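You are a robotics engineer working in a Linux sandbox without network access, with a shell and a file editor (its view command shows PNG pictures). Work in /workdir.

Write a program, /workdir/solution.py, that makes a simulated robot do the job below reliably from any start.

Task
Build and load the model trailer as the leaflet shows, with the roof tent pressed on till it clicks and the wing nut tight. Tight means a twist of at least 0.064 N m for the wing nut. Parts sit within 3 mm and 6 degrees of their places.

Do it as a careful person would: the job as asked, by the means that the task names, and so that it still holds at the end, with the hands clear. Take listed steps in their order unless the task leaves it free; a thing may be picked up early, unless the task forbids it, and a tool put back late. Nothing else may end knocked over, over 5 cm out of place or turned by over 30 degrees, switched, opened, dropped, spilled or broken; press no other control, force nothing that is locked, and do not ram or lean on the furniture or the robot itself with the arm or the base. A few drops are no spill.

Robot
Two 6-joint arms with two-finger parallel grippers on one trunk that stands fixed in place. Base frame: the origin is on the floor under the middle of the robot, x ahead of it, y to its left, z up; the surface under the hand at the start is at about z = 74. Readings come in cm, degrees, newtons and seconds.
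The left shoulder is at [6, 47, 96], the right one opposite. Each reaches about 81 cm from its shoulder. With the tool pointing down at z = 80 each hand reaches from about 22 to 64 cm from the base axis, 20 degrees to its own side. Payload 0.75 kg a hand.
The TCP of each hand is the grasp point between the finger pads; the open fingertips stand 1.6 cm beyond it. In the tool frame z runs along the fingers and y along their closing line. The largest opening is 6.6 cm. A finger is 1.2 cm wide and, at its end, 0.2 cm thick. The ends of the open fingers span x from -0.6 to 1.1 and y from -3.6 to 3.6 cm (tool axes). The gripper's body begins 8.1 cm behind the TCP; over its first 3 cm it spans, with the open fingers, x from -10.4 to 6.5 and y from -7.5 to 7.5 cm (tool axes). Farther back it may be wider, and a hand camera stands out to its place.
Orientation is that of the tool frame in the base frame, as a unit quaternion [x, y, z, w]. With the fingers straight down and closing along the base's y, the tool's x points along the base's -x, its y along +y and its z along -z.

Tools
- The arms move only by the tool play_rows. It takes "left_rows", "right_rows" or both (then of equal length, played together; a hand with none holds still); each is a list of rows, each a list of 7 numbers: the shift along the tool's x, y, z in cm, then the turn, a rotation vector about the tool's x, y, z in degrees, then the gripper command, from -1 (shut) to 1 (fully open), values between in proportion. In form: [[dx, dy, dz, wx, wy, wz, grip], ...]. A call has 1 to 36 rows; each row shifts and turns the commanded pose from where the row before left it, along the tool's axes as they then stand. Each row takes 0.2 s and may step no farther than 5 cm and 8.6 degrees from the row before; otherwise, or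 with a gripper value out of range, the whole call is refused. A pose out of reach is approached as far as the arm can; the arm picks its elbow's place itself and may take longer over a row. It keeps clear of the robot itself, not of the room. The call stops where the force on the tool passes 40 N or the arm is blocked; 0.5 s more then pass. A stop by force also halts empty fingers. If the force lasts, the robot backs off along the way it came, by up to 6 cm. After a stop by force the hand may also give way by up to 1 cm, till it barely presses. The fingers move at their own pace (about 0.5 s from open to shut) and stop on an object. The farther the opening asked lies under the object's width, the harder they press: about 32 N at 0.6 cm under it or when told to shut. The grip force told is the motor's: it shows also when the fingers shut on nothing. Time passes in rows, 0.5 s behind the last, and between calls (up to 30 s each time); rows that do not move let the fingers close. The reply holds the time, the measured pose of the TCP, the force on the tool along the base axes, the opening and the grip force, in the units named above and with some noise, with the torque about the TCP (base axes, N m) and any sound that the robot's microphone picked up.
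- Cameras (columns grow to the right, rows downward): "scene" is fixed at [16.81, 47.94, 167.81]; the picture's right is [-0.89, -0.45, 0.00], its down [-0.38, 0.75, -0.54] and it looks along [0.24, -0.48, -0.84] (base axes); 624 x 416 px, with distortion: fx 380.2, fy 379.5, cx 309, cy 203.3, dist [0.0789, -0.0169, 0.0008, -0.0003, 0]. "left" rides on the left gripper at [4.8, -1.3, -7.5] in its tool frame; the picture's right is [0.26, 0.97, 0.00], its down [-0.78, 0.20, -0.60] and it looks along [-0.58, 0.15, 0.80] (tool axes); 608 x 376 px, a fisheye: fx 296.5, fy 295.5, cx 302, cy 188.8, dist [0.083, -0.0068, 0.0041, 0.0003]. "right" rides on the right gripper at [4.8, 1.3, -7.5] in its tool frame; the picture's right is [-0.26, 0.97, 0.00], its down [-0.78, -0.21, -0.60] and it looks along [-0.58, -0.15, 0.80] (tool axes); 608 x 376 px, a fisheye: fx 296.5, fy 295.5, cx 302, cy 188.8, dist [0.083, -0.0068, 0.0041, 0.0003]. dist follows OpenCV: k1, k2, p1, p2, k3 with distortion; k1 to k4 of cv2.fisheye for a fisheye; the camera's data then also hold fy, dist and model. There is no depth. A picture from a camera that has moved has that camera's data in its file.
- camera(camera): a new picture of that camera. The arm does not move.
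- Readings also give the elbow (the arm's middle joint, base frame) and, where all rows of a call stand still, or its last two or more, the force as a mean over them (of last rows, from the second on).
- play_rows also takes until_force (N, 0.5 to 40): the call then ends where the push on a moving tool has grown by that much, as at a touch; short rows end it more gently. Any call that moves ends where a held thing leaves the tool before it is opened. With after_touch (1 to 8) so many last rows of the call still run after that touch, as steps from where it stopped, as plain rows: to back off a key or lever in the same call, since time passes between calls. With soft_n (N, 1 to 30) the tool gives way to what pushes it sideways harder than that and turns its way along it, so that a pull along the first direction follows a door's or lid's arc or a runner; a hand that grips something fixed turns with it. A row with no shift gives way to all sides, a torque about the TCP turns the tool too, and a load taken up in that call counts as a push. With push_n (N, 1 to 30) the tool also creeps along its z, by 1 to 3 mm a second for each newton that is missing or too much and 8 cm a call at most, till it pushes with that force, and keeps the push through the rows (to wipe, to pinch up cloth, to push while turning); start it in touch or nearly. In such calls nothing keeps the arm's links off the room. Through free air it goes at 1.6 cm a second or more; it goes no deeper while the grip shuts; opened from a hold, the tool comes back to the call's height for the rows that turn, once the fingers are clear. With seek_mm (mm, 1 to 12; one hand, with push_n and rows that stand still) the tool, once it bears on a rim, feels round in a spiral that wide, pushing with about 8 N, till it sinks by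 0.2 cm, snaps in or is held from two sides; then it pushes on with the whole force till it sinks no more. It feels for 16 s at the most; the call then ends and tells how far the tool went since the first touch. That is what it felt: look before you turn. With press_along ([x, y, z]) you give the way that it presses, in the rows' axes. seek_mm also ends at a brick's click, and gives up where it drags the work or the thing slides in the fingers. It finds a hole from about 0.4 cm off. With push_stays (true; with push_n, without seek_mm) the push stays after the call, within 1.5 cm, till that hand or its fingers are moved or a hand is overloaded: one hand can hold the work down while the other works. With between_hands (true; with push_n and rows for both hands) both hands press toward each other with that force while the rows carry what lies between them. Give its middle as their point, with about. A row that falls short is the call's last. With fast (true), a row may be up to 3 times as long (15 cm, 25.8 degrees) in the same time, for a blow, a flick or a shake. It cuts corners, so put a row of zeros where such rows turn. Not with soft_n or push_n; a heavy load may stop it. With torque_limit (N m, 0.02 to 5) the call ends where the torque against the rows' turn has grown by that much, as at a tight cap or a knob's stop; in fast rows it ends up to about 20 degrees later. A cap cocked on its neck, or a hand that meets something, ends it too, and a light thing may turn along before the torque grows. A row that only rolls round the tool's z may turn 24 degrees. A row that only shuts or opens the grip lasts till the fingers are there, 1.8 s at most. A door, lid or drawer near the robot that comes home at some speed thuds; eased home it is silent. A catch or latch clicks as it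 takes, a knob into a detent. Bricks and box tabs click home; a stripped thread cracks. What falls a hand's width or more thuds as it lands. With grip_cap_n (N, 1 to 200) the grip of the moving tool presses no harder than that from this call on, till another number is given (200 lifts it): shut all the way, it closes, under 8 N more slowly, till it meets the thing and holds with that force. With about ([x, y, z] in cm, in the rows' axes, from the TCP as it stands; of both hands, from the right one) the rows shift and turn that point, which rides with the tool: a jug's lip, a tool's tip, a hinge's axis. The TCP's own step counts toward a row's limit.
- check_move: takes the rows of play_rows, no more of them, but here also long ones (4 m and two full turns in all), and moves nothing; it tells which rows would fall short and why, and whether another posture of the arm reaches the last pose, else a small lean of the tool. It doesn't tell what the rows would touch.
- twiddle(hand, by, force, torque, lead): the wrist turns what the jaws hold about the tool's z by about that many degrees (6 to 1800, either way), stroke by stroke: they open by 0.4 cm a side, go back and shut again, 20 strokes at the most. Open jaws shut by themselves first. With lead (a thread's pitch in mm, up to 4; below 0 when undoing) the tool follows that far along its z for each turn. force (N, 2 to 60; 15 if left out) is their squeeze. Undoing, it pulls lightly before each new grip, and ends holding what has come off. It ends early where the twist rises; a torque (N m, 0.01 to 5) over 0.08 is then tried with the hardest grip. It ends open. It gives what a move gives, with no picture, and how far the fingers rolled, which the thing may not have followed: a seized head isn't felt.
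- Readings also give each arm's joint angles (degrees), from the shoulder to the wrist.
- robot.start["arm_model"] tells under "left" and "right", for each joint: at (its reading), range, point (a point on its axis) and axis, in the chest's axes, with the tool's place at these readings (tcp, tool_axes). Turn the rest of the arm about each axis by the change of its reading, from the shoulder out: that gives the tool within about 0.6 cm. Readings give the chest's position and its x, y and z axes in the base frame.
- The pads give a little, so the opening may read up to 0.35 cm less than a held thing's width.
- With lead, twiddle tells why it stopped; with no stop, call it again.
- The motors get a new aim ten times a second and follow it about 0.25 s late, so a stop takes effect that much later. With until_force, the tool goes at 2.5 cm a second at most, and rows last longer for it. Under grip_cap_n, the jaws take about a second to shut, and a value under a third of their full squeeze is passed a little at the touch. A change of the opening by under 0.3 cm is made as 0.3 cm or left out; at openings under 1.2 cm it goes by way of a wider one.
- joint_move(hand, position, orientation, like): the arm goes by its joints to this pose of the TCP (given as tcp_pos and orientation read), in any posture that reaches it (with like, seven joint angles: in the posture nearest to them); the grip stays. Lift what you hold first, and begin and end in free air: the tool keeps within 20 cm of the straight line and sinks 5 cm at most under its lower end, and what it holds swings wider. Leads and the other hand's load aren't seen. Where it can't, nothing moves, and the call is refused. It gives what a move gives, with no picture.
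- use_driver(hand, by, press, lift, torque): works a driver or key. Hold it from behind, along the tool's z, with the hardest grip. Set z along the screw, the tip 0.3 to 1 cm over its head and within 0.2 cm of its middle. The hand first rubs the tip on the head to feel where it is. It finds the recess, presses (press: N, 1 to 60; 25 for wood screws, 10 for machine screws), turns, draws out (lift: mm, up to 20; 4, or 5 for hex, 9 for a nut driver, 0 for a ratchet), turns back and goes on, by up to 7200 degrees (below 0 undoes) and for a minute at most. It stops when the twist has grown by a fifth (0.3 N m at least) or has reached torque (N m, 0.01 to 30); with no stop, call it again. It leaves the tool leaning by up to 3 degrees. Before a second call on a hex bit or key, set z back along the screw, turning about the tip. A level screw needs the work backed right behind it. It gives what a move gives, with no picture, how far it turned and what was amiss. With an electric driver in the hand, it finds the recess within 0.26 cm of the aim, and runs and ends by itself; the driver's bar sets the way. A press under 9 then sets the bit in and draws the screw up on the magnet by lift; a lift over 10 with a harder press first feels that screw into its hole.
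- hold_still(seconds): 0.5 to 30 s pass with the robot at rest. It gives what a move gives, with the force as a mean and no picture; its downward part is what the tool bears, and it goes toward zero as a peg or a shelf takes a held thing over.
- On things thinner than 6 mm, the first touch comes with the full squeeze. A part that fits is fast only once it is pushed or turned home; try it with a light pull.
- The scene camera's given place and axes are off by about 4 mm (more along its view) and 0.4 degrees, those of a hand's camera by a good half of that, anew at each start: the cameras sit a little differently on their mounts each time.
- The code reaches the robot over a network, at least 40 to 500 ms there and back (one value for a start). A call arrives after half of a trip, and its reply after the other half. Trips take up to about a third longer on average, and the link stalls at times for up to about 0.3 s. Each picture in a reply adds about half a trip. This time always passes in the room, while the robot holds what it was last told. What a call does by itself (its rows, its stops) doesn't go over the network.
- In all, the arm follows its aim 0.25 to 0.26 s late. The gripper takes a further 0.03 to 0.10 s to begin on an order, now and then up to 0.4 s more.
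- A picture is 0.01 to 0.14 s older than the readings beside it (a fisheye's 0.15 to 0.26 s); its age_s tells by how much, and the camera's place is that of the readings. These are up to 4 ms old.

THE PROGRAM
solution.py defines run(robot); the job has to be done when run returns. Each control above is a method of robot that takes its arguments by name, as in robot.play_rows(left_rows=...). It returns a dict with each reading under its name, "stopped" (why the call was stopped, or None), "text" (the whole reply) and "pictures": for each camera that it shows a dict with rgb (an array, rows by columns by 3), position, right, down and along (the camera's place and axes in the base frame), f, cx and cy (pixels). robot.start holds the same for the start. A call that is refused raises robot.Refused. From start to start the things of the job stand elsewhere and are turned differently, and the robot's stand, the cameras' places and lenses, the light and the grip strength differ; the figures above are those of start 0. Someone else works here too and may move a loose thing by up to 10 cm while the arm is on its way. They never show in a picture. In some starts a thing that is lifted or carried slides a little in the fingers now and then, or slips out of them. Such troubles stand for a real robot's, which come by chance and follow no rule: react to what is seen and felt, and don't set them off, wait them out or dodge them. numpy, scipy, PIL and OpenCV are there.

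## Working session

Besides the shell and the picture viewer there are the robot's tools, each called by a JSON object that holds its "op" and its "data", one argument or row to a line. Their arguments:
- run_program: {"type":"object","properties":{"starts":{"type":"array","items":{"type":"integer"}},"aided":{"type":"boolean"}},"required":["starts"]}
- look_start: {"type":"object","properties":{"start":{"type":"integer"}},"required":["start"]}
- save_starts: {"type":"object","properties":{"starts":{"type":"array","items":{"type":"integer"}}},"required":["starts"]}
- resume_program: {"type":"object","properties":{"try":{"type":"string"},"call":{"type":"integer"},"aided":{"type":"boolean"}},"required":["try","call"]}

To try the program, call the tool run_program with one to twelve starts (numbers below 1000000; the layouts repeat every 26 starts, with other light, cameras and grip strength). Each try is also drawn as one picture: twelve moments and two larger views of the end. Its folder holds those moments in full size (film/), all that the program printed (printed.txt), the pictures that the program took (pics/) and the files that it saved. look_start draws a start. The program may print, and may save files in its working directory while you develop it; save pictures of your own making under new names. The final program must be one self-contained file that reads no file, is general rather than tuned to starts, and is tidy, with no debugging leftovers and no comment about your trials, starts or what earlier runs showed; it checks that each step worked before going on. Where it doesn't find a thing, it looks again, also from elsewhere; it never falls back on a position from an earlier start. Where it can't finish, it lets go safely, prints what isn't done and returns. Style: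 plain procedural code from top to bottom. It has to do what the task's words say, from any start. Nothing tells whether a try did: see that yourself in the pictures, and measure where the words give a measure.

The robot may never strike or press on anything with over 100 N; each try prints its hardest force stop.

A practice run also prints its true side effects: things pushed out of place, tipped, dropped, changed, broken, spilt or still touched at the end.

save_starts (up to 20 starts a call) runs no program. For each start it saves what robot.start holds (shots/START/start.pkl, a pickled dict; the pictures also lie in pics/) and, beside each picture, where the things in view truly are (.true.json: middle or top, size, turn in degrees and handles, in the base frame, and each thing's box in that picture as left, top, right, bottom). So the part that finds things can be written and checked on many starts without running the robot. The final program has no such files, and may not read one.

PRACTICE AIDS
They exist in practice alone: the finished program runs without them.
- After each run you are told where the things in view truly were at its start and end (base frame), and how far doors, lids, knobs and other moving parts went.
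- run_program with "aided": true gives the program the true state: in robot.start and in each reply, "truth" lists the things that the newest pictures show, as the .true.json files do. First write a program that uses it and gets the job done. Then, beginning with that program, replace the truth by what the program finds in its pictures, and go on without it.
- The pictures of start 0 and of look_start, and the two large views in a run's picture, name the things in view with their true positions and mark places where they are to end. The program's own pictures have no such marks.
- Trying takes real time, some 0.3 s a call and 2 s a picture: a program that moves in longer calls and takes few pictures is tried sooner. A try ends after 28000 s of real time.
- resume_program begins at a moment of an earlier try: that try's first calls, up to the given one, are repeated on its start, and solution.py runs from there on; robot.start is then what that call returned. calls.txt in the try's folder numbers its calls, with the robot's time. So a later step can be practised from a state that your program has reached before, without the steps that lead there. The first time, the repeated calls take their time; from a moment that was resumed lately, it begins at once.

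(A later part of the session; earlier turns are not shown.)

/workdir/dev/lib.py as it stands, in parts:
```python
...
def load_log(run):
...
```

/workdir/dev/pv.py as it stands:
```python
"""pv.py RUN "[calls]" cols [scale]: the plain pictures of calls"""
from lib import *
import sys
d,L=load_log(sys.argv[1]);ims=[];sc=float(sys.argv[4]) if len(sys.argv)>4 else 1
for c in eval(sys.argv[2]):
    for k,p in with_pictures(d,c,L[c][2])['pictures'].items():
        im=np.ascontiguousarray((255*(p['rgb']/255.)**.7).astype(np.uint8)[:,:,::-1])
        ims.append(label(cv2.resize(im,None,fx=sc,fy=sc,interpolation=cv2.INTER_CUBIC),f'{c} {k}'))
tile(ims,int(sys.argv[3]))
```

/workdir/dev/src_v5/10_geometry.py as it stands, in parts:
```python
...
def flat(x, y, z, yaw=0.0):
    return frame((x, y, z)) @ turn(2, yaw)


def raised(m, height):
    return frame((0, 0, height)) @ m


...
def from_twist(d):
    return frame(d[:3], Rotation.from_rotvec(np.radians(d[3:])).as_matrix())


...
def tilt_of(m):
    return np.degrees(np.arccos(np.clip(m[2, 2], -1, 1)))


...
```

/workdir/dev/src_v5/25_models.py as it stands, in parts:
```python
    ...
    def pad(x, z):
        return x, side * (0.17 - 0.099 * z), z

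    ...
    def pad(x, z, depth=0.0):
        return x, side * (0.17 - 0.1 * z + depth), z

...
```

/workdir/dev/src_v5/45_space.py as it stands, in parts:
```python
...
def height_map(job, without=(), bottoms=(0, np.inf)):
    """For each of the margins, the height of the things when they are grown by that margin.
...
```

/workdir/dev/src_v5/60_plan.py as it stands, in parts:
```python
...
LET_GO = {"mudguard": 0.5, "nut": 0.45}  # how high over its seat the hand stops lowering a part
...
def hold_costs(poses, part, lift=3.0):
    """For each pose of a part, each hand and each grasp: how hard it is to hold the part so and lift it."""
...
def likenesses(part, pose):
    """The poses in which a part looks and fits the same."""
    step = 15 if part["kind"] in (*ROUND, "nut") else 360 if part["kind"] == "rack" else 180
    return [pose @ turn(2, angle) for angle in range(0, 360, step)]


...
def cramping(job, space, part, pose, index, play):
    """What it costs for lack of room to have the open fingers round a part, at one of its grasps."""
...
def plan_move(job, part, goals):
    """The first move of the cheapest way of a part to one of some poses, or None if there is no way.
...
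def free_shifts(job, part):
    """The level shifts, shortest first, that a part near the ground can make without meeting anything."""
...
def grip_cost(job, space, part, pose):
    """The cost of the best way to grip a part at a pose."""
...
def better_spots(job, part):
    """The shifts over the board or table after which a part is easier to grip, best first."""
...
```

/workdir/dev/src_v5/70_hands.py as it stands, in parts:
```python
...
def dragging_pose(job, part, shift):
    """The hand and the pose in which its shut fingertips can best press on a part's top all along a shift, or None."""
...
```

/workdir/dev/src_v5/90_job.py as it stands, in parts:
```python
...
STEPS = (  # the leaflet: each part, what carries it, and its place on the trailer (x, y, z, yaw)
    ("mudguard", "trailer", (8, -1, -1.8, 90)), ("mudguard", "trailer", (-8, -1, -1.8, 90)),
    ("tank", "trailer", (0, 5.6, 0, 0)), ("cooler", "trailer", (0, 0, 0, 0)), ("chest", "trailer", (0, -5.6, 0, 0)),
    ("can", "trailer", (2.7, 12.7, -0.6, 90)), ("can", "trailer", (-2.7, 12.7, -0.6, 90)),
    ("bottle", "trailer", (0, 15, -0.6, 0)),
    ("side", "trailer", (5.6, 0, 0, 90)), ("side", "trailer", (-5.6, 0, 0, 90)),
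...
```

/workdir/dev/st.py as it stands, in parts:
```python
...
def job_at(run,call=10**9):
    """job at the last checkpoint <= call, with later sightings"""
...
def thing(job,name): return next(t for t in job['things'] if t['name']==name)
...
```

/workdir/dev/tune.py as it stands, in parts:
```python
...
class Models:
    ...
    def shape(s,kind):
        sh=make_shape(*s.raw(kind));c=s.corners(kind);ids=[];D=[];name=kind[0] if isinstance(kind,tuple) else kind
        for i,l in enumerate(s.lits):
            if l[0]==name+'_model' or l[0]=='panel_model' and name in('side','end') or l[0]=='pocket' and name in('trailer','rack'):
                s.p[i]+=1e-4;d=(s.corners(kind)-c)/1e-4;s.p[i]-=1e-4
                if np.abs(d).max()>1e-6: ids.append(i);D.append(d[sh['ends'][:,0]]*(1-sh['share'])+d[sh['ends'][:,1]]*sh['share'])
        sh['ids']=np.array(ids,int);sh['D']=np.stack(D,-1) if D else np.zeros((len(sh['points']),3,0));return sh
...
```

View /workdir/runs/025_start130/film.png

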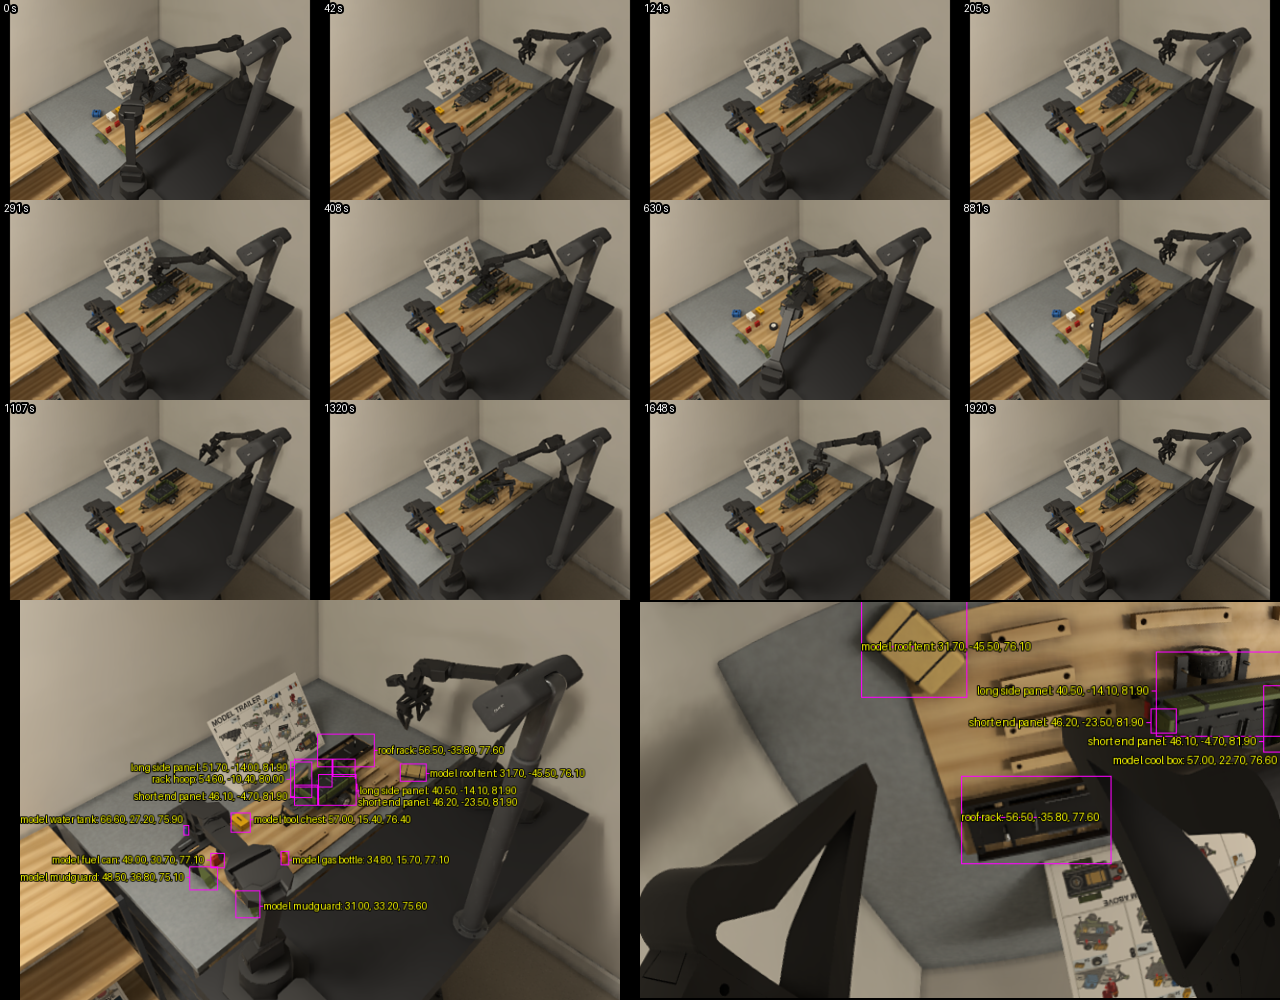

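```bash
cd /workdir; awk '/CHECKPOINT 10 /,/CHECKPOINT 12 /' runs/025_start130/trace.txt | grep -vE "try|comb|carrier|lowered|ready|trailer|across" | cut -c1-190 | head -70; ls runs/025_start130/pics | awk -F_ '$1>205 && $1<400' | tr '\n' ' '
```

```text
[195] CHECKPOINT 10 time 409.50 real 697.36
[195] stand 0 0.17 0.17
[195]   plan 0.36 [0] 0
[195] MOVE end 2 right True 0.56 lean 5.00 5.00 [0.5  0.   2.82] [45.7  -5.21 81.06] 409.50
[197]    stock 0.75 1001.54 [-0.09  0.04  0.02  0.14 -0.03  0.15]
[197]    sight end 2 0.82 57.64 [-0.   -0.01  0.    0.01 -0.   -0.16]
[200]    stock 0.71 542.27 [ 0.01 -0.03  0.04 -0.02  0.06  0.07]
[200]    sight end 2 0.70 89.58 [ 0.01  0.02  0.    0.17 -0.02 -0.05]
[203]    in [-0.03 -0.11  0.02  0.13  0.21 -0.08]
[204]    shut 0.48 0.56 33.00
[206] FORCED DROP end 2 [ 42.19 -28.41  88.15]
[208]    LOST end 2 0.00 0.48 [ 42.01 -27.86  90.86]
[218] SEARCH end 2 [ 42.18 -28.35  74.82] 0.61 [ 40.16 -34.53  76.21  76.3   48.43  56.82]
[218]   plan 25.54 [1] 10
[218] MOVE end 2 right False 2.72 lean 13.91 58.36 [-5.18  1.57  1.36] [ 31.  -8. 102.] 455.80
[221]    sight end 2 0.83 55.58 [ 0.03  0.06  0.08 -0.93  0.12  3.97]
[224]    sight end 2 0.61 41.00 [-0.01  0.01 -0.02 -0.12  0.63  0.14]
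[226]    in [ 0.16  0.11 -0.43 -0.05  0.45 -0.17]
[226]    GRASP FAILED 3.48 2.72 [ 0.16  0.11 -0.43 -0.05  0.45 -0.17]
[227]    NO GRASP [ 0.17  0.12 -0.41 -0.06  0.51 -0.15]
[230]   plan 25.09 [1] 6
[230] MOVE end 2 right False 2.72 lean 18.09 29.15 [4.63 1.56 1.36] [ 31.  -8. 102.] 492.90
[232]    sight end 2 0.73 51.91 [-0.22 -0.07  0.06 -7.87  1.45  0.75]
[235]    sight end 2 0.66 48.12 [ 0.08 -0.03 -0.06 -0.62 -0.71  0.14]
[239]    in [-0.13  0.   -0.1  -0.03  0.   -0.05]
[240]    shut 2.70 2.72 33.20
[243]    load end 2 0.65 41.62 [-0.07  0.02  0.    3.48 -4.57  0.48]
[246]    sight end 2 0.68 46.28 [-0.05 -0.1   0.54 -1.82 -0.26  2.49]
[249]    sight end 2 0.70 45.35 [-0.02  0.07 -0.01 -0.13 -0.12  0.02]
[253]    in [ 0.16  0.1   0.19 -0.11  0.38  0.24]
[254]    GRASP FAILED 1.62 0.56 [ 0.23 -0.02  0.08  0.06  0.42  0.88]
[255]    NO GRASP [ 0.36 -0.17  0.13  0.19  0.52  0.47]
[260]    sight end 2 0.77 53.50 [ 0.11  0.58 -0.18 -0.35  0.37 -5.09]
[263]    sight end 2 0.44 30.68 [-0.04  0.01  0.   -0.51  0.6   0.72]
[263]    UNSEEN CLOSE end 2
[267]    sight end 2 0.68 49.64 [-0.13  0.02  0.1  -1.39  1.34  0.35]
[269]    sight end 2 0.71 48.71 [ 0.04  0.02  0.06  1.   -0.84 -0.41]
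[272]    sight end 2 0.63 42.84 [ 0.03  0.05  0.05 -0.88  0.36  0.64]
[276]    in [-0.11 -0.01  0.05  0.08 -0.26  0.03]
[277]    shut 0.48 0.56 33.50
[283]   HANDED True
[286]    load end 2 0.77 66.61 [-0.01 -0.03  0.09  0.28 -0.39 -0.01]
[288]   POST 48 4.18 0.0 [-0.45  0.77 -0.45] 9.03
[290]    load end 2 0.81 71.14 [-0.01  0.    0.01  0.21  0.51  0.32]
[291]   over 1.55 [ 0.04 -0.02  1.49 -0.09 -0.19 -0.17]
[295]    load end 2 0.82 72.80 [ 0.01 -0.01 -0.04  0.35 -0.74  0.26]
[296]   in? 0.45 1.22 [ 0.09 -0.38  1.19 -0.5  -0.45 -0.94]
[296]   MISSED end 2 False
[300]    load end 2 0.82 72.70 [ 0.   -0.01 -0.05  0.53 -0.47  0.03]
[301]   over 1.55 [-0.04  0.03  1.56  0.17  0.07  0.33]
[314]    load end 2 0.84 73.82 [-0.02 -0.   -0.02  0.07  0.49  0.08]
[315]   in? 0.29 1.43 [ 0.14 -0.22  1.41 -0.6  -0.19 -0.43]
[315]   MISSED end 2 False
[319]    load end 2 0.84 74.21 [ 0.01 -0.   -0.04  0.1  -0.05 -0.14]
[320]   over 1.55 [-0.02 -0.22  1.76 -0.66 -0.16 -0.01]
[338]    load end 2 0.78 65.27 [ 0.01  0.03 -0.03  0.75 -0.29  0.33]
[339]   in? 0.05 0.08 [ 0.04 -0.03  0.07  0.17 -0.18 -0.15]
[345]    sight end 2 0.90 57.36 [ 0.01 -0.04 -0.06  0.31 -0.52  0.54]
[345]    sight end 2 0.89 57.71 [ 0.07 -0.06 -0.02  0.32 -0.71  0.51]
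[345]   seated? 0.90 0.06 [ 0.06 -0.06  0.02  0.31 -0.7   0.48]
[345] RESULT 10 end True
[345] CHECKPOINT 11 time 660.60 real 1068.69
[345]   plan 0.01 [0] 0
[345] MOVE end 1 right True 0.56 lean 0.37 0.00 [0.4  0.   2.86] [ 45.74 -23.86  81.06] 660.60
[348]    stock 0.71 727.10 [-0.11  0.01 -0.07  0.54  0.06  0.11]
[348]    sight end 1 0.73 63.94 [-0.   -0.01  0.    0.02 -0.02 -0.02]
[351]    stock 0.73 459.79 [ 0.07 -0.03  0.05 -0.2  -0.08 -0.12]
[351]    sight end 1 0.75 65.69 [ 0.   -0.    0.    0.03 -0.01 -0.19]
[353]    in [-0.08 -0.03  0.01 -0.19 -0.09  0.05]
[354]    shut 0.48 0.56 33.20
219_right.json 219_right.png 220_left.json 220_left.png 227_right.json 227_right.png 229_right.json 229_right.png 232_right.json 232_right.png 247_right.json 247_right.png 249_right.json 249_right.png 252_right.json 252_right.png 256_right.json 256_right.png 259_right.json 259_right.png 267_right.json 267_right.png 270_right.json 270_right.png 279_right.json 279_right.png 282_left.json 282_left.png 285_left.json 285_left.png 297_left.json 297_left.png 300_left.json 300_left.png 304_left.json 304_left.png 306_left.json 306_left.png 309_left.json 309_left.png 324_left.json 324_left.png 328_left.json 328_left.png 329_right.json 329_right.png 334_left.json 334_left.png 335_right.json 335_right.png 339_left.json 339_left.png 340_right.json 340_right.png 353_left.json 353_left.png 354_right.json 354_right.png 358_left.json 358_left.png 359_right.json 359_right.png 378_left.json 378_left.png 379_right.json 379_right.png 385_left.json 385_left.png 389_right.json 389_right.png 392_right.json 392_right.png 
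```

```bash
cd /workdir/dev; python3 pv.py 025_start130 "[212,221,224,229,232,235,243,249,260]" 3 0.85
```

```text
(no output)
```

View /workdir/v/a.png

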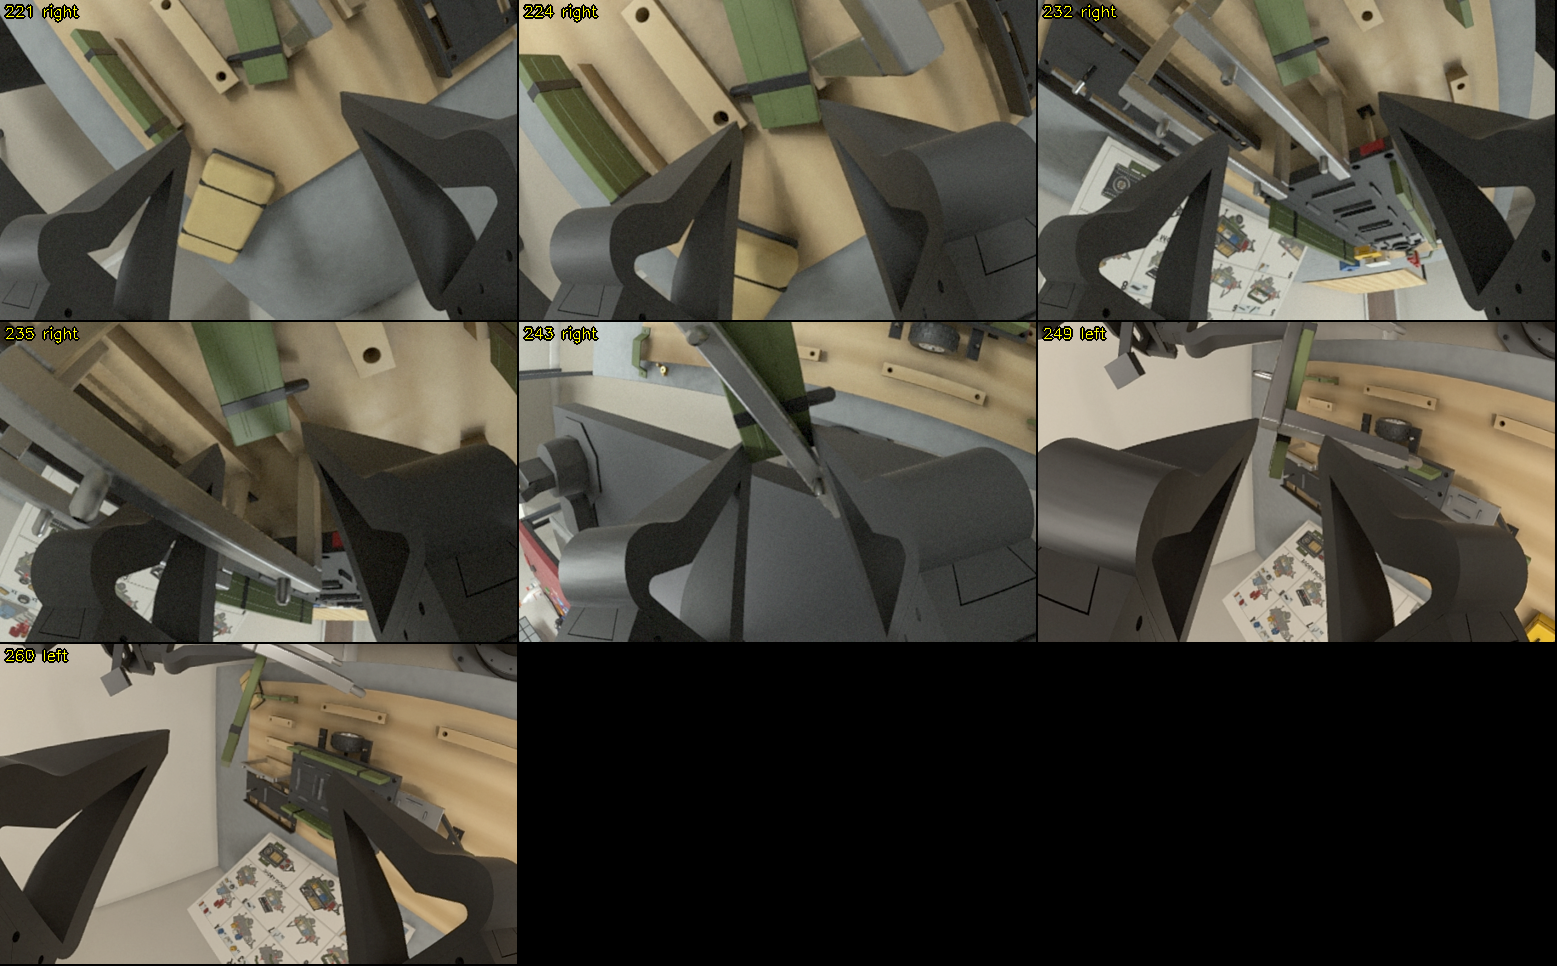

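```bash
cd /workdir; grep -E "SEARCH tank|DRAG|NO PLAN" runs/025_start135/trace.txt | cut -c1-170; grep -E "SEARCH nut|DRAG|NO PLAN|try nut|comb nut 1 2" runs/025_start137/trace.txt | cut -c1-170; grep -E "SEARCH hoop|MOVE hoop" runs/025_start139/trace.txt | cut -c1-170 | tail -13; cd dev; python3 - <<'EOF'
import subprocess,cv2,numpy as np
ims=[]
for run,calls in (('025_start135','[236,238,240]'),('025_start137','[485,487,489]'),('025_start139','[431,433,435]')):
    print(subprocess.run(['python3','pv.py',run,calls,'3','0.85'],capture_output=True,text=True).stderr[-200:])
    ims.append(cv2.imread('/workdir/v/a.png'))
w=max(i.shape[1] for i in ims)
cv2.imwrite('/workdir/v/a.png',np.vstack([np.pad(i,((0,0),(0,w-i.shape[1]),(0,0))) for i in ims]))
EOF
```

```text
[240] SEARCH tank 1 [65.26 16.36 74.79] 0.88 [ 64.72  15.48  76.9    1.48 125.4  126.95]
[240] NO PLAN tank 1
[292] NO PLAN chest 1
[36]    try nut 1 [-0.   -0.01  1.  ] 3 0.68 [-17.86  34.73  -0.88  -0.55   0.34 -48.37]
[36]    try nut 1 [ 0.   -0.02  1.  ] 3 0.67 [-17.86  34.72  -0.88  -0.97   0.29 -52.52]
[36]    try nut 1 [ 0.01 -0.    1.  ] 3 0.45 [ -17.84   34.73   -0.87   -0.45   -0.11 -100.49]
[36]    try nut 1 [0. 0. 1.] 3 0.25 [ 26.03  21.13  -0.85   0.17   0.3  157.04]
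[36]    try nut 1 [ 0.   -0.02  1.  ] 3 0.30 [ -13.7   -36.23    0.     -0.81    0.91 -102.17]
[36]    try nut 1 [-0.   -0.01  1.  ] 3 0.26 [-13.09  -0.4   -0.02  -0.1   -0.7  179.68]
[36]    try nut 1 [-0.  0.  1.] 3 0.24 [25.19 20.3  -0.85 -0.04  0.17 60.16]
[36]    try nut 1 [-0.01  0.01  1.  ] 1 0.30 [ -2.35 -34.3    0.02   0.7   -0.19 -93.13]
[36]    try nut 1 [ 0. -0.  1.] 3 0.23 [ -13.23  -20.36   -0.03   -0.1     0.07 -102.25]
[36]    try nut 1 [ 0.   -0.01  1.  ] 3 0.24 [ -4.49 -11.09  -0.    -0.76   0.45 -83.62]
[36]    try nut 1 [ 0.01 -0.01  1.  ] 1 0.12 [ 14.05 -10.36   0.03  -0.59  -0.44   1.43]
[36]    try nut 1 [ 0.01 -0.02  1.  ] 2 0.24 [32.84 19.14 -0.9  -0.93 -0.44 -8.3 ]
[36]    try nut 1 [-0.01  0.    1.  ] 3 0.27 [  -3.62   38.55    0.04    0.75    0.38 -107.69]
[36]    try nut 1 [ 0.   -0.01  1.  ] 2 0.15 [-22.57 -52.37  -0.84  -0.42  -0.28  49.54]
[36]    try nut 1 [-0.01  0.03 -1.  ] 3 0.46 [-17.82  34.66   0.66 158.02 -84.17  -2.03]
[36]    try nut 1 [ 0.   -0.01 -1.  ] 3 0.29 [ -17.78   34.66    1.51 -165.04   70.89   -0.35]
[36]    try nut 1 [-0.01  1.   -0.  ] 3 0.29 [ 26.23  21.68  -0.25  89.3  -15.5  -16.02]
[36]    try nut 1 [-0.  1.  0.] 3 0.16 [-14.34 -34.42   0.63  88.92 -15.95 -16.04]
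[36]    try nut 1 [-0.02  1.   -0.  ] 3 0.20 [-14.16   0.75   0.62  90.18   0.25  -1.14]
[489]    try nut 1 [-0.29  0.11  0.95] 3 0.25 [ -16.96   23.67   -0.17   25.23   -4.58 -158.23]
[489]    try nut 1 [0. 0. 1.] 1 0.15 [ 0.61 28.64  0.02  0.08  0.07 89.9 ]
[489]    try nut 1 [-0.  0.  1.] 1 0.25 [   6.96   31.14   -0.      0.1    -0.06 -169.71]
[489]    try nut 1 [0.01 0.   1.  ] 1 0.19 [ 11.74  33.23   0.02   0.38  -0.13 119.67]
[489]    try nut 1 [-0.01  0.    1.  ] 1 0.17 [14.46 37.74  0.01 -0.23  0.33 80.6 ]
[489]    try nut 1 [ 0. -0.  1.] 2 0.22 [  -1.62   -1.04    0.     -0.04    0.04 -139.86]
[489]    try nut 1 [ 0.01 -0.    1.  ] 3 0.18 [ 0.78  3.13 -0.02 -0.12 -0.39 19.52]
[489]    try nut 1 [0. 0. 1.] 2 0.08 [ -0.16  23.41   0.    -0.01  -0.04 -20.  ]
[489]    try nut 1 [0. 0. 1.] 2 0.21 [-21.46  33.64  -0.86   0.09  -0.09 -60.03]
[489]    try nut 1 [0.   0.02 1.  ] 3 0.25 [-12.07  31.19   0.01   0.66  -0.84 -82.33]
[489]    try nut 1 [-0.  0.  1.] 2 0.07 [  -0.81   16.62   -0.01    0.33    0.06 -160.12]
[489]    try nut 1 [0.29 0.1  0.95] 1 0.16 [ 15.85  39.25  -0.08  24.73   4.3  158.16]
[489]    try nut 1 [-0.32  0.95 -0.07] 3 0.47 [-17.15  23.08   0.22 -37.71 124.56 120.87]
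[489]    try nut 1 [ 0.    1.   -0.01] 3 0.48 [ -17.16   23.09    0.16   16.96 -118.85 -118.06]
[489]    try nut 1 [-0.33  0.94 -0.02] 3 0.55 [-17.27  23.05  -0.16 -30.3  119.72 121.01]
[489]    try nut 1 [ 0.  1. -0.] 1 0.11 [-0.12 28.8   0.63 69.4  69.23 69.18]
[489]    try nut 1 [-0.  1.  0.] 1 0.17 [  7.62  31.63   0.63  83.62 -39.39 -39.75]
[489]    try nut 1 [0. 1. 0.] 1 0.21 [ 12.43  32.47   0.64  21.28 116.06 116.11]
[489]    comb nut 1 2 3 0.48 0.00 [  29.34   11.35   74.49   33.82 -109.78 -135.84]
[489]    comb nut 1 2 3 0.50 0.00 [ 29.33  11.17  75.05 -43.4  134.04 107.33]
[489] SEARCH nut 1 [29.66  9.94 74.8 ] 0.55 [ 29.33  11.33  74.51 -37.14 114.2  132.88]
[489] NO PLAN nut 1
[413] MOVE hoop 1 right True 0.86 lean 19.68 20.00 [0.7  0.   7.67] [45.4   0.31 81.02] 807.10
[436] SEARCH hoop 1 [45.59  0.08 74.78] 0.47 [47.98  3.79 75.65  0.36 -1.39 16.09]
[442] SEARCH hoop 1 [35.86 30.45 74.78] 0.47 [47.98  3.79 75.65  0.36 -1.39 16.09]
[448] SEARCH hoop 1 [57.86 30.65 74.78] 0.57 [ 78.51  19.1   74.47  67.04 -74.4  -73.75]
[455] SEARCH hoop 1 [38.08  6.47 74.78] 0.57 [ 78.51  19.1   74.47  67.04 -74.4  -73.75]
[462] SEARCH hoop 1 [ 38.29 -15.53  74.78] 0.57 [ 78.51  19.1   74.47  67.04 -74.4  -73.75]
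[469] SEARCH hoop 1 [ 40.51 -39.51  74.78] 0.57 [ 78.51  19.1   74.47  67.04 -74.4  -73.75]
[475] SEARCH hoop 1 [ 58.34 -21.35  74.78] 0.59 [51.02 12.99 75.82  3.65 -2.56 82.61]
[475] MOVE hoop 1 left True 0.86 lean 16.06 20.00 [2.5  0.   7.67] [45.4   0.31 81.02] 1007.60
[484] SEARCH hoop 1 [51.08 12.64 74.78] 0.48 [44.93  2.83 75.18 87.74 23.47 21.45]
[490] SEARCH hoop 1 [35.86 30.45 74.78] 0.50 [ 78.98  20.38  74.78  66.87 -80.54 -71.49]
[496] SEARCH hoop 1 [57.86 30.65 74.78] 0.60 [ 78.53  19.11  74.49  67.36 -74.41 -73.68]


.argv[3]))
    ~~~~^^^^^^^^^^^^^^^^^^^^^^
  File "/workdir/dev/lib.py", line 27, in tile
    h=max(i.shape[0] for i in ims);w=max(i.shape[1] for i in ims)
ValueError: max() iterable argument is empty
```

View /workdir/v/a.png

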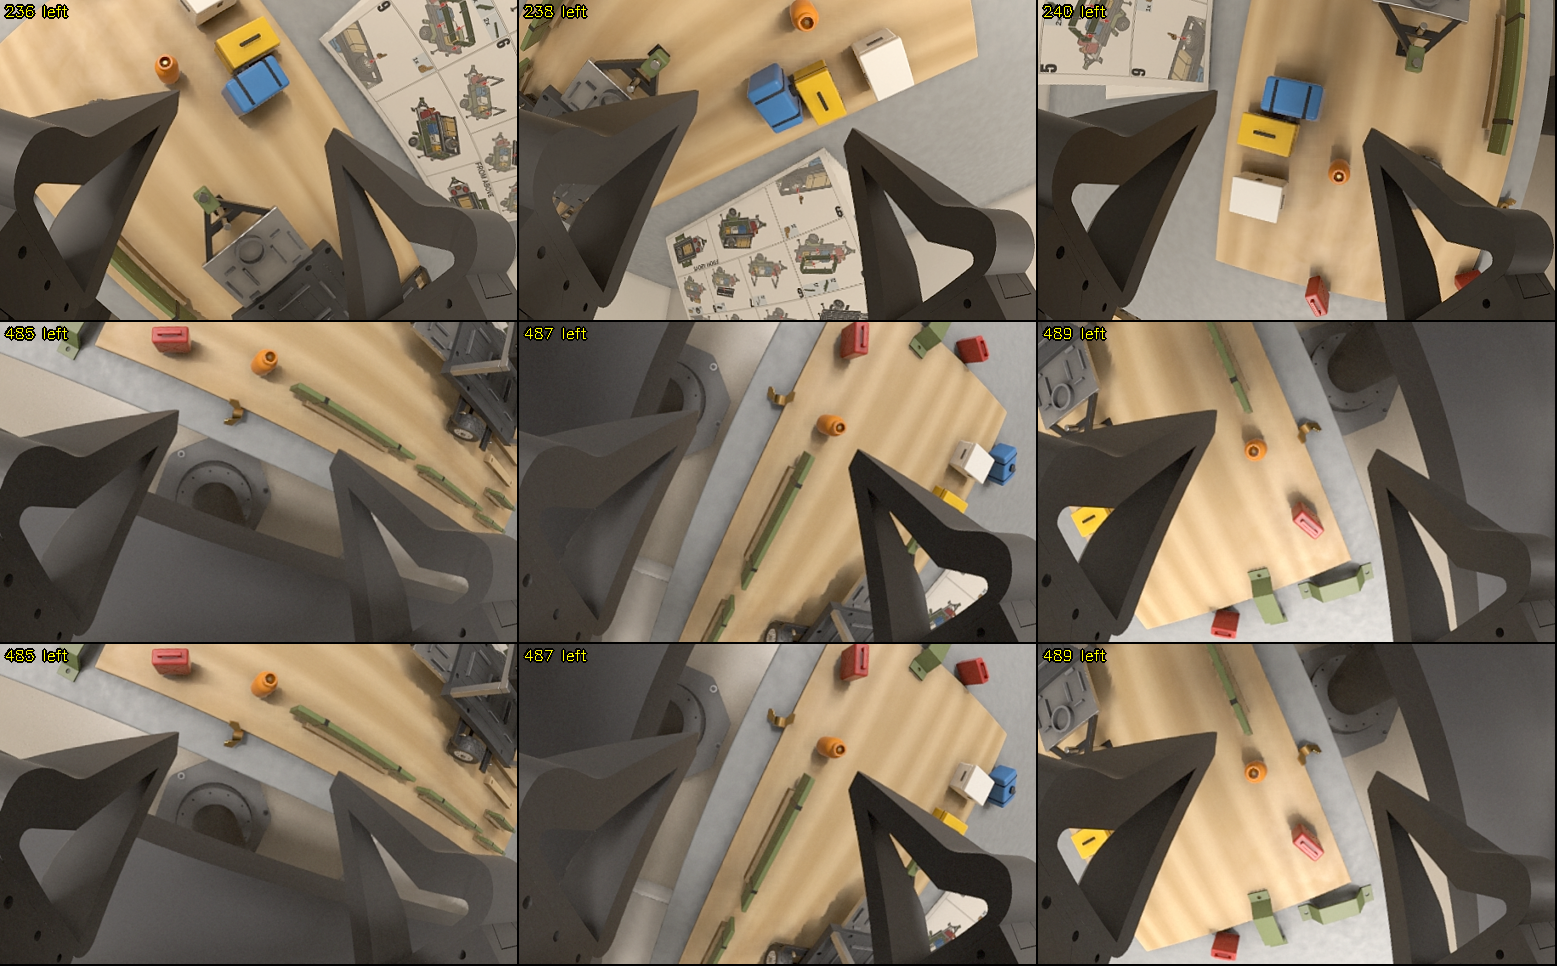

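```bash
cd /workdir/dev; cat > f2.py <<'EOF'
from st import *
import lib,sys
for run,call,name,at in (('025_start135',240,'tank 1',(64.72,15.48,76.9,1.48,125.4,126.95)),('025_start135',292,'chest 1',None),('025_start137',489,'nut 1',(29.33,11.33,74.51,-37.14,114.2,132.88))):
    job=job_at(run,call);p=thing(job,name)
    if at: p['pose']=from_twist(np.array(at))
    for a in job['arms'].values(): a['load']=None
    print(name,p['pose'].round(2)[:3])
    c=hold_costs([p['pose']],p)[0].min(0);sp=height_map(job,[name])
    ks=np.argsort(c)[:np.isfinite(c).sum()]
    print(' holds',len(ks),'free',sum(cramping(job,sp,p,p['pose'],k,0.8)<np.inf for k in ks), 'grip cost',grip_cost(job,sp,p,p['pose']))
    fs=list(free_shifts(job,p));print(' shifts',len(fs),[s.round(1)[:2].tolist() for s in fs[:8]])
    sp=better_spots(job,p);print(' better',len(sp),[s.round(1)[:2].tolist() for s in sp[:24:3]])
    for s in sp[:24:3]:
        h,pose=dragging_pose(job,p,s);print('  ',s,h,h and 180-tilt_of(pose))
    pl=[flat(*s[2]) for s in STEPS if s[0]==p['kind']][0]
    m=plan_move(job,p,likenesses(p,job['trailer']['pose']@raised(pl,LET_GO.get(p['kind'],0))));print(' plan',m and (m['hand'],m['then'] if isinstance(m['then'],str) else 'hand'))
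EOF
python3 f2.py; grep -n "def tank_model" -A12 ../src/25_models.py;  grep -n "def nut_model" -A14 ../src/25_models.py; grep -n "def rack_model" -A16 ../src/25_models.py
```

```text
tank 1 [[-1.   -0.01  0.03 64.72]
 [ 0.03 -0.01  1.   15.48]
 [-0.01  1.    0.01 76.9 ]]
 holds 14 free 0 grip cost inf
 shifts 0 []
 better 0 []
 plan None
chest 1 [[ 1.   -0.01  0.   67.04]
 [ 0.01  1.    0.01 20.68]
 [-0.   -0.01  1.   74.82]]
 holds 38 free 0 grip cost inf
 shifts 0 []
 better 0 []
 plan None
nut 1 [[-0.91 -0.28 -0.3  29.33]
 [-0.25 -0.19  0.95 11.33]
 [-0.32  0.94  0.1  74.51]]
 holds 11 free 3 grip cost 8.043052395312195
 shifts 101 [[-0.2, 1.0], [-0.5, 0.9], [-0.8, 0.6], [-0.9, 0.3], [-1.0, 0.0], [-0.9, -0.3], [-0.8, -0.6], [-0.5, -0.9]]
 better 0 []
 plan None
51:def tank_model():
52-    half_y, top, cap = 2.1, 3.45, 0.68
53-    solids = [slab(2.8, half_y, 0, top, 0.44), lathe(0, 0, [(cap, top), (cap, 3.87)])]
54-    return solids, [mark for s in SIDES for mark in strap_marks(s * 1.6, 0.35, half_y + 0.03, 0.3, top + 0.02)], []
55-
56-
57-def cooler_model():
58-    grip, latch = 0.85, 0.3
59-    solids = [slab(2.7, 2.0, 0, 2.85, 0.25), slab(2.75, 2.05, 2.78, 3.42, 0.16)]
60-    solids += [block(s * 2.6, s * 2.76, -grip, grip, 2.0, 2.3) for s in SIDES]
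61-    solids += [block(-latch, latch, s * 1.9, s * 2.1, 2.4, 3.1) for s in SIDES]
62-    return solids, [], []
63-
141:def nut_model():
142-    radius, top, tip, half, ear = 0.63, 1.0, 1.51, 0.17, 1.66
143-    wing = ((0.6, 0.15), (tip, 0.7), (tip, ear), (1.02, ear), (0.6, top))
144-    solids = [lathe(0, 0, [(radius, 0), (radius, top)])]
145-    solids += [np.array([(s * x, t * half, z) for x, z in wing for t in SIDES]) for s in SIDES]
146-    return solids, [circle_mark(0, 0, top, 0.25)], []
147-
148-
149-def finger_model(side):
150-    """The lines of a finger that the hand's camera sees; in the tool's frame, the gripper shut."""
151-    def pad(x, z):
152-        return x, side * (0.17 - 0.099 * z), z
153-
154-    face = np.array([pad(1.86, -3.3), pad(0.92, 1.66), pad(-0.09, 1.67), pad(-2.28, -4.39)])
155-    slot = np.array([pad(1.12, -4.43), pad(0.27, -0.12), pad(-1.57, -5.2)])
115:def rack_model():
116-    """The stud stands at -y, the tent's pocket at +y."""
117-    top, plate, inner, end, bar, stud = 0.3, 3.1, 4.85, 10.1, 8.7, 0.23
118-    solids = [slab(plate, bar, 0, top), lathe(0, -5.22, [(stud, top), (stud, 3.45)], 10)]
119-    solids += pocket(0, 3.7, top, 2.58, 4.42, 0.5)
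120-    marks = []
121-    for s in SIDES:
122-        solids += [block(-inner, inner, s * bar, s * end, 0, top), block(s * inner, s * 5.3, -end, end, 0, 1.35)]
123-        solids += [block(s * plate, s * inner, t * 4.25, t * 4.8, 0, top) for t in SIDES]
124-        marks += [circle_mark(s * 3.4, t * 9.4, top, 0.31) for t in SIDES]
125-    return solids, marks, []
126-
127-
128-def tent_model():
129-    half_y, top, base = 2.59, 2.38, 0.55
130-    solids = [slab(4.35, 2.55, 0, base), slab(4.35, half_y, base, top, 0.48)]
131-    return solids, [mark for s in SIDES for mark in strap_marks(s * 2.4, 0.22, half_y + 0.02, 0.6, top + 0.02)], []
```

```bash
cd /workdir; awk '/CHECKPOINT 8 /,/CHECKPOINT 9 /' runs/025_start136/trace.txt | grep -E "DRAW|MOVE|HANDED|POST|in\?|INSERT|UNSEEN|GRASP|shut|stand|seated" | cut -c1-130 | awk 'NR<=30 || (NR>60 && NR<66) || NR>75'
```

```text
[36] stand (-5.8, -2, 0) 9.96 28.70
[36] DRAW 6.14 0.00 [5.79 2.01 0.   0.   0.   0.  ] [-8.9   3.3  -1.28] 20.00
[47]    shut 1.36 1.36 31.90
[55] DRAW 0.36 0.10 [ 0.25 -0.26  0.13  0.27  0.01  0.1 ] [-8.68  3.3  -1.13] 5.00
[55] MOVE side 1 right True 0.56 lean 25.01 25.00 [-7.55  0.    2.58] [60.4  -9.67 80.77] 137.70
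[64]    shut 0.49 0.56 31.90
[78] MOVE side 1 left False 0.56 lean 29.35 32.17 [-2.23  0.    2.9 ] [ 38.   0. 102.] 177.40
[88]    shut 0.49 0.56 32.50
[100]    shut 0.49 0.56 31.90
[106]   HANDED True
[111]   POST 93 3.66 0.3262904010292084 [ 0.63  0.   -0.78] 9.63
[122]   in? 0.32 1.28 [-0.11  0.26  1.25  0.51  0.35 -0.23]
[142]   in? 0.24 1.28 [-0.05  0.21  1.23  0.56  0.46 -0.11]
[156]   in? 0.37 1.23 [-0.1   0.31  1.23  1.71 -0.05 -0.15]
[160]   POST 88 4.12 0.023611896229604915 [ 0.31 -0.55 -0.78] 10.10
[171]   in? 0.42 1.28 [ 0.09  0.3   1.17  0.03 -1.13 -1.11]
[188]   in? 0.45 1.21 [-0.    0.35  1.08  0.13 -1.3  -0.99]
[202]   in? 0.24 1.66 [-0.08  0.17  1.53  1.    1.42  0.19]
[222]   in? 0.34 1.18 [-0.29  0.19  1.15 -0.4  -0.29 -0.01]
[236]   in? 0.76 1.33 [ 0.04  0.61  1.26  0.55 -0.76 -1.47]
[247]   in? 0.39 1.33 [ 0.02  0.27  1.18  0.21 -1.53 -1.23]
[251]   POST 88 5.63 0.0123656721210002 [ 0.45 -0.77 -0.45] 9.63
[260]   in? 0.44 1.41 [-0.29  0.27  1.3   0.04  1.13  0.53]
[271]   in? 0.28 1.40 [-0.12  0.19  1.3   1.17  1.15 -0.38]
[287]   in? 0.52 1.21 [ 0.14  0.43  1.19  0.59  0.21 -0.68]
[306]   in? 0.37 1.43 [-0.32  0.15  1.42  0.33  0.09  0.28]
[317]   in? 0.61 1.20 [-0.04  0.53  1.16 -0.69 -0.4  -0.96]
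[328]   in? 0.11 1.35 [-0.08  0.04  1.27  1.01  0.77 -0.01]
[342]   in? 0.46 1.26 [-0.37  0.25  1.22  0.76  0.37 -0.07]
[358]   in? 0.29 1.46 [-0.22 -0.08  1.36  0.55 -1.   -1.39]
[809]   in? 0.68 1.21 [-0.05  0.59  1.19  0.68  0.16 -0.74]
[817]   in? 0.28 1.55 [-0.14 -0.24  1.5   0.69  0.6   0.08]
[834]   in? 0.56 1.21 [ 0.25  0.42  1.16  0.5  -0.42 -0.76]
[845]   in? 0.48 1.34 [-0.42 -0.18  1.24  0.2   1.02  0.04]
[856]   in? 0.55 1.16 [-0.2   0.45  1.14  0.21 -0.27 -0.68]
[934]    shut 0.49 0.56 31.90
[939]   POST 92 3.51 0.007898691588961391 [ 0.86 -0.23 -0.45] 10.10
[962]   in? 0.33 1.26 [ 0.1  -0.28  1.19 -0.54 -0.75  0.19]
[984]   in? 0.18 1.17 [-0.02 -0.15  1.16 -0.58 -0.04  0.16]
[999]   in? 0.21 1.21 [ 0.07 -0.13  1.18 -0.74 -0.28  0.5 ]
[1003]   POST 87 3.84 0.035745953833270686 [ 0.55 -0.31 -0.78] 10.10
[1025]   in? 0.24 1.36 [-0.07  0.16  1.2   0.68 -1.67  0.71]
[1043]   in? 0.16 -0.55 [ 0.01 -0.1  -0.58 -2.35  0.31 -0.1 ]
[1049]   seated? 0.88 0.06 [ 0.06 -0.06 -0.04 -0.6  -0.54  0.01]
```

```bash
cd /workdir; awk '/^\[106\]/,/^\[205\]/' runs/025_start136/trace.txt | grep -E "over|ready|lowered|in\?|across|load " | cut -c1-130; cd dev; python3 - <<'EOF'
from st import *
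d,L=load_log('025_start136')
for c in (116,120,140,940,960):
    r=next(L[k][2] for k in range(c,0,-1) if L[k][0]!='camera')
    print(c,r['right_joint angles'],r['right_tcp_pos'])
EOF
```

```text
[109]    load side 1 0.85 58.37 [ 0.08 -0.04 -0.42  0.49 -4.41  0.75]
[115]    load side 1 0.86 58.66 [ 0.04  0.04 -0.03 -0.56  0.56 -0.43]
[116]    across False 0.57 123.34 [-0.15  0.06  0.34  1.2   2.47 -0.47]
[116]   over 1.55 [-0.28  0.16  2.44  2.25  3.25 -0.29]
[118]   ready 0 0.07 [-0.03  0.06  1.48  0.07 -0.03 -0.04]
[119]   lowered 0.88 [-0.06  0.15  1.16  0.4   0.04 -0.1 ] [1.4, -0.8, 4.2]
[120]   lowered 0.37 [-0.12  0.27  1.19  0.68  0.35 -0.13] [1.5, -0.6, 6.3]
[121]    load side 1 0.81 55.88 [-0.    0.02 -0.06  1.21 -0.27  0.55]
[122]    across False 0.61 128.20 [-0.03  0.03  0.03  1.19  0.25 -0.32]
[122]   in? 0.32 1.28 [-0.11  0.26  1.25  0.51  0.35 -0.23]
[126]    load side 1 0.85 58.26 [-0.05  0.02 -0.02  1.25 -0.75  0.43]
[127]    across False 0.61 130.99 [-0.11  0.09  0.02  1.17  0.32 -0.52]
[127]   over 1.55 [-0.09  0.26  1.97  0.22 -0.47 -0.16]
[138]   ready 3 0.04 [-0.02 -0.02  1.6   0.07  0.17  0.07]
[139]   lowered 0.88 [-0.08  0.23  1.33  0.66  0.06 -0.15] [-11.9, -4.0, 1.0]
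[140]   lowered 0.37 [-0.1   0.23  1.25  0.58  0.44 -0.29] [1.1, -0.8, 7.3]
[141]    load side 1 0.83 58.09 [-0.08 -0.01 -0.04  1.34  0.03  0.2 ]
[142]    across False 0.59 126.41 [-0.04  0.06 -0.01  1.24 -0.03 -0.38]
[142]   in? 0.24 1.28 [-0.05  0.21  1.23  0.56  0.46 -0.11]
[146]    load side 1 0.84 58.54 [ 0.06 -0.   -0.05  1.32 -0.74  0.34]
[147]    across False 0.62 132.55 [-0.   -0.01 -0.04  0.5   0.68 -0.37]
[147]   over 1.55 [ 0.08 -0.33  1.31 -1.14 -0.49  0.21]
[152]   ready 1 0.06 [ 0.03  0.02  1.16 -0.05  0.16 -0.38]
[153]   lowered 0.88 [ 0.02 -0.02  1.18  0.03  0.18 -0.2 ] [-6.8, -1.7, 1.0]
[154]   lowered 0.37 [-0.14  0.32  1.17  0.86  0.27 -0.13] [-4.3, -0.9, 4.5]
[155]    load side 1 0.86 61.14 [ 0.02  0.04 -0.01  0.78 -0.75  0.14]
[156]    across False 0.61 128.95 [ 0.05  0.03  0.16  1.67  0.44 -0.34]
[156]   in? 0.37 1.23 [-0.1   0.31  1.23  1.71 -0.05 -0.15]
[164]    load side 1 0.79 55.55 [ 0.04  0.05  0.    1.34 -0.73  0.2 ]
[165]    across False 0.56 106.98 [-0.   -0.1   0.05  0.23  1.15  0.11]
[165]   over 1.55 [ 0.03  0.02  1.47 -0.96  0.33  0.39]
[167]   ready 0 0.07 [ 0.06  0.03  1.21 -0.   -0.02  0.02]
[168]   lowered 0.88 [-0.04  0.23  1.21  0.35  0.31 -0.35] [7.3, 0.7, 6.8]
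[169]   lowered 0.37 [-0.09  0.26  1.25  0.53  0.42 -0.27] [-4.6, -2.1, 7.2]
[170]    load side 1 0.86 58.57 [-0.04 -0.04 -0.04  2.98 -1.3   1.99]
[171]    across False 0.65 123.94 [ 0.08  0.11  0.09  3.08 -0.18 -0.71]
[171]   in? 0.42 1.28 [ 0.09  0.3   1.17  0.03 -1.13 -1.11]
[175]    load side 1 0.82 55.77 [-0.04  0.02  0.13  2.33 -0.52 -0.68]
[176]    across False 0.57 109.65 [-0.05  0.19  0.22  2.05  1.61 -1.37]
[176]   over 1.55 [-0.13  0.08  1.67  0.59  1.12  0.48]
[184]   ready 2 0.10 [ 0.03  0.08  1.45  0.05 -0.12 -0.11]
[185]   lowered 0.88 [-0.02  0.27  1.26  0.26  0.46 -0.43] [5.6, 0.5, 6.7]
[186]   lowered 0.37 [-0.1   0.4   1.3   0.61  1.07 -0.63] [5.8, 1.6, 11.0]
[187]    load side 1 0.90 66.28 [-0.05  0.04 -0.05  1.68 -5.81  0.48]
[188]    across False 0.65 120.17 [-0.05  0.05  0.43  1.27  3.54 -0.87]
[188]   in? 0.45 1.21 [-0.    0.35  1.08  0.13 -1.3  -0.99]
[191]    load side 1 0.90 63.24 [-0.14 -0.01 -0.05  3.48 -6.46  0.78]
[192]    across False 0.58 107.25 [-0.08  0.21  0.65  2.7   5.3  -1.68]
[192]   over 1.55 [ 0.06  0.04  1.52 -0.16 -1.03 -0.26]
[199]   ready 2 0.07 [-0.07 -0.01  1.44  0.05 -0.08  0.32]
[200]   lowered 0.88 [-0.12  0.22  1.42  0.24  0.51 -0.17] [2.2, 0.2, 5.0]
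[201]    load side 1 0.86 60.12 [ 0.08  0.08  0.04  0.34  0.18 -0.68]
[202]    across False 0.63 121.24 [ 0.   -0.05  0.05  0.67  0.61 -0.34]
[202]   in? 0.24 1.66 [-0.08  0.17  1.53  1.    1.42  0.19]
[205]    load side 1 0.84 59.58 [-0.09 -0.01  0.15  2.42 -0.07 -0.2 ]
116 [17.5, 54.9, 0.0, 48.4, 39.8, 67.6, 95.3] [60.92, -17.33, 85.91]
120 [18.0, 57.9, 0.0, 43.1, 36.4, 71.1, 98.9] [61.02, -17.36, 85.0]
140 [17.8, 57.4, 0.0, 44.2, 37.1, 70.5, 97.9] [60.95, -17.45, 85.02]
940 [20.4, 56.4, 0.0, 44.5, 37.7, 67.2, 100.0] [60.74, -14.61, 86.24]
960 [21.1, 63.8, 0.0, 27.6, 31.7, 79.2, 107.9] [60.92, -14.73, 86.37]
```

```bash
cd /workdir/dev; cat ov.py | head -30; python3 ov.py 025_start136 "[121,122,170,171]" 1 "(0,0,608,376)" 2
```

```text
from st import *
import sys,lib
def fits_of(run):
    d,L=load_log(run);out=[]
    with open(d+'/fits.pkl','rb') as f:
        while True:
            try: out.append(pickle.load(f))
            except EOFError: break
    return d,L,out
def view_of(job,d,L,fit):
    p=with_pictures(d,fit['call'],L[fit['call']][2])['pictures'][fit['by']]
    v=make_view(p,fit['camera']);v['tool']=fit['tool'];v['by']=fit['by'];v['width']=fit['width']
    v['hand']=[(job['gripper']['fingers'][s],fit['tool']@frame((0,s*fit['width']/2,0)),0.1) for s in SIDES]
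    return v
if __name__=='__main__':
    run=sys.argv[1];d,L,F=fits_of(run);job=job_at(run,40);ims=[];sc=int(sys.argv[3]) if len(sys.argv)>3 else 3
    box=eval(sys.argv[4]) if len(sys.argv)>4 else (0,0,608,376)
    for c in eval(sys.argv[2]):
        fs=[f for f in F if f['call']==c];v=view_of(job,d,L,fs[0]);items=[]
        for t in job['things']: t['pose'],t['seat']=fs[-1]['things'][t['name']]
        for f in fs:
            if f['label']=='trailer': items.append((loaded_trailer(job),f['pose']))
            else: items.append((thing(job,f['label'].split(' ',1)[1])['shape'],f['pose'],(0,255,255)))
        im=draw(v,items,sc,others=[(i[0],i[1],-0.02) for i in items])
        ims.append(label(im[box[1]*sc:box[3]*sc,box[0]*sc:box[2]*sc].copy(),c))
    tile(ims,int(sys.argv[5]) if len(sys.argv)>5 else 1)
```

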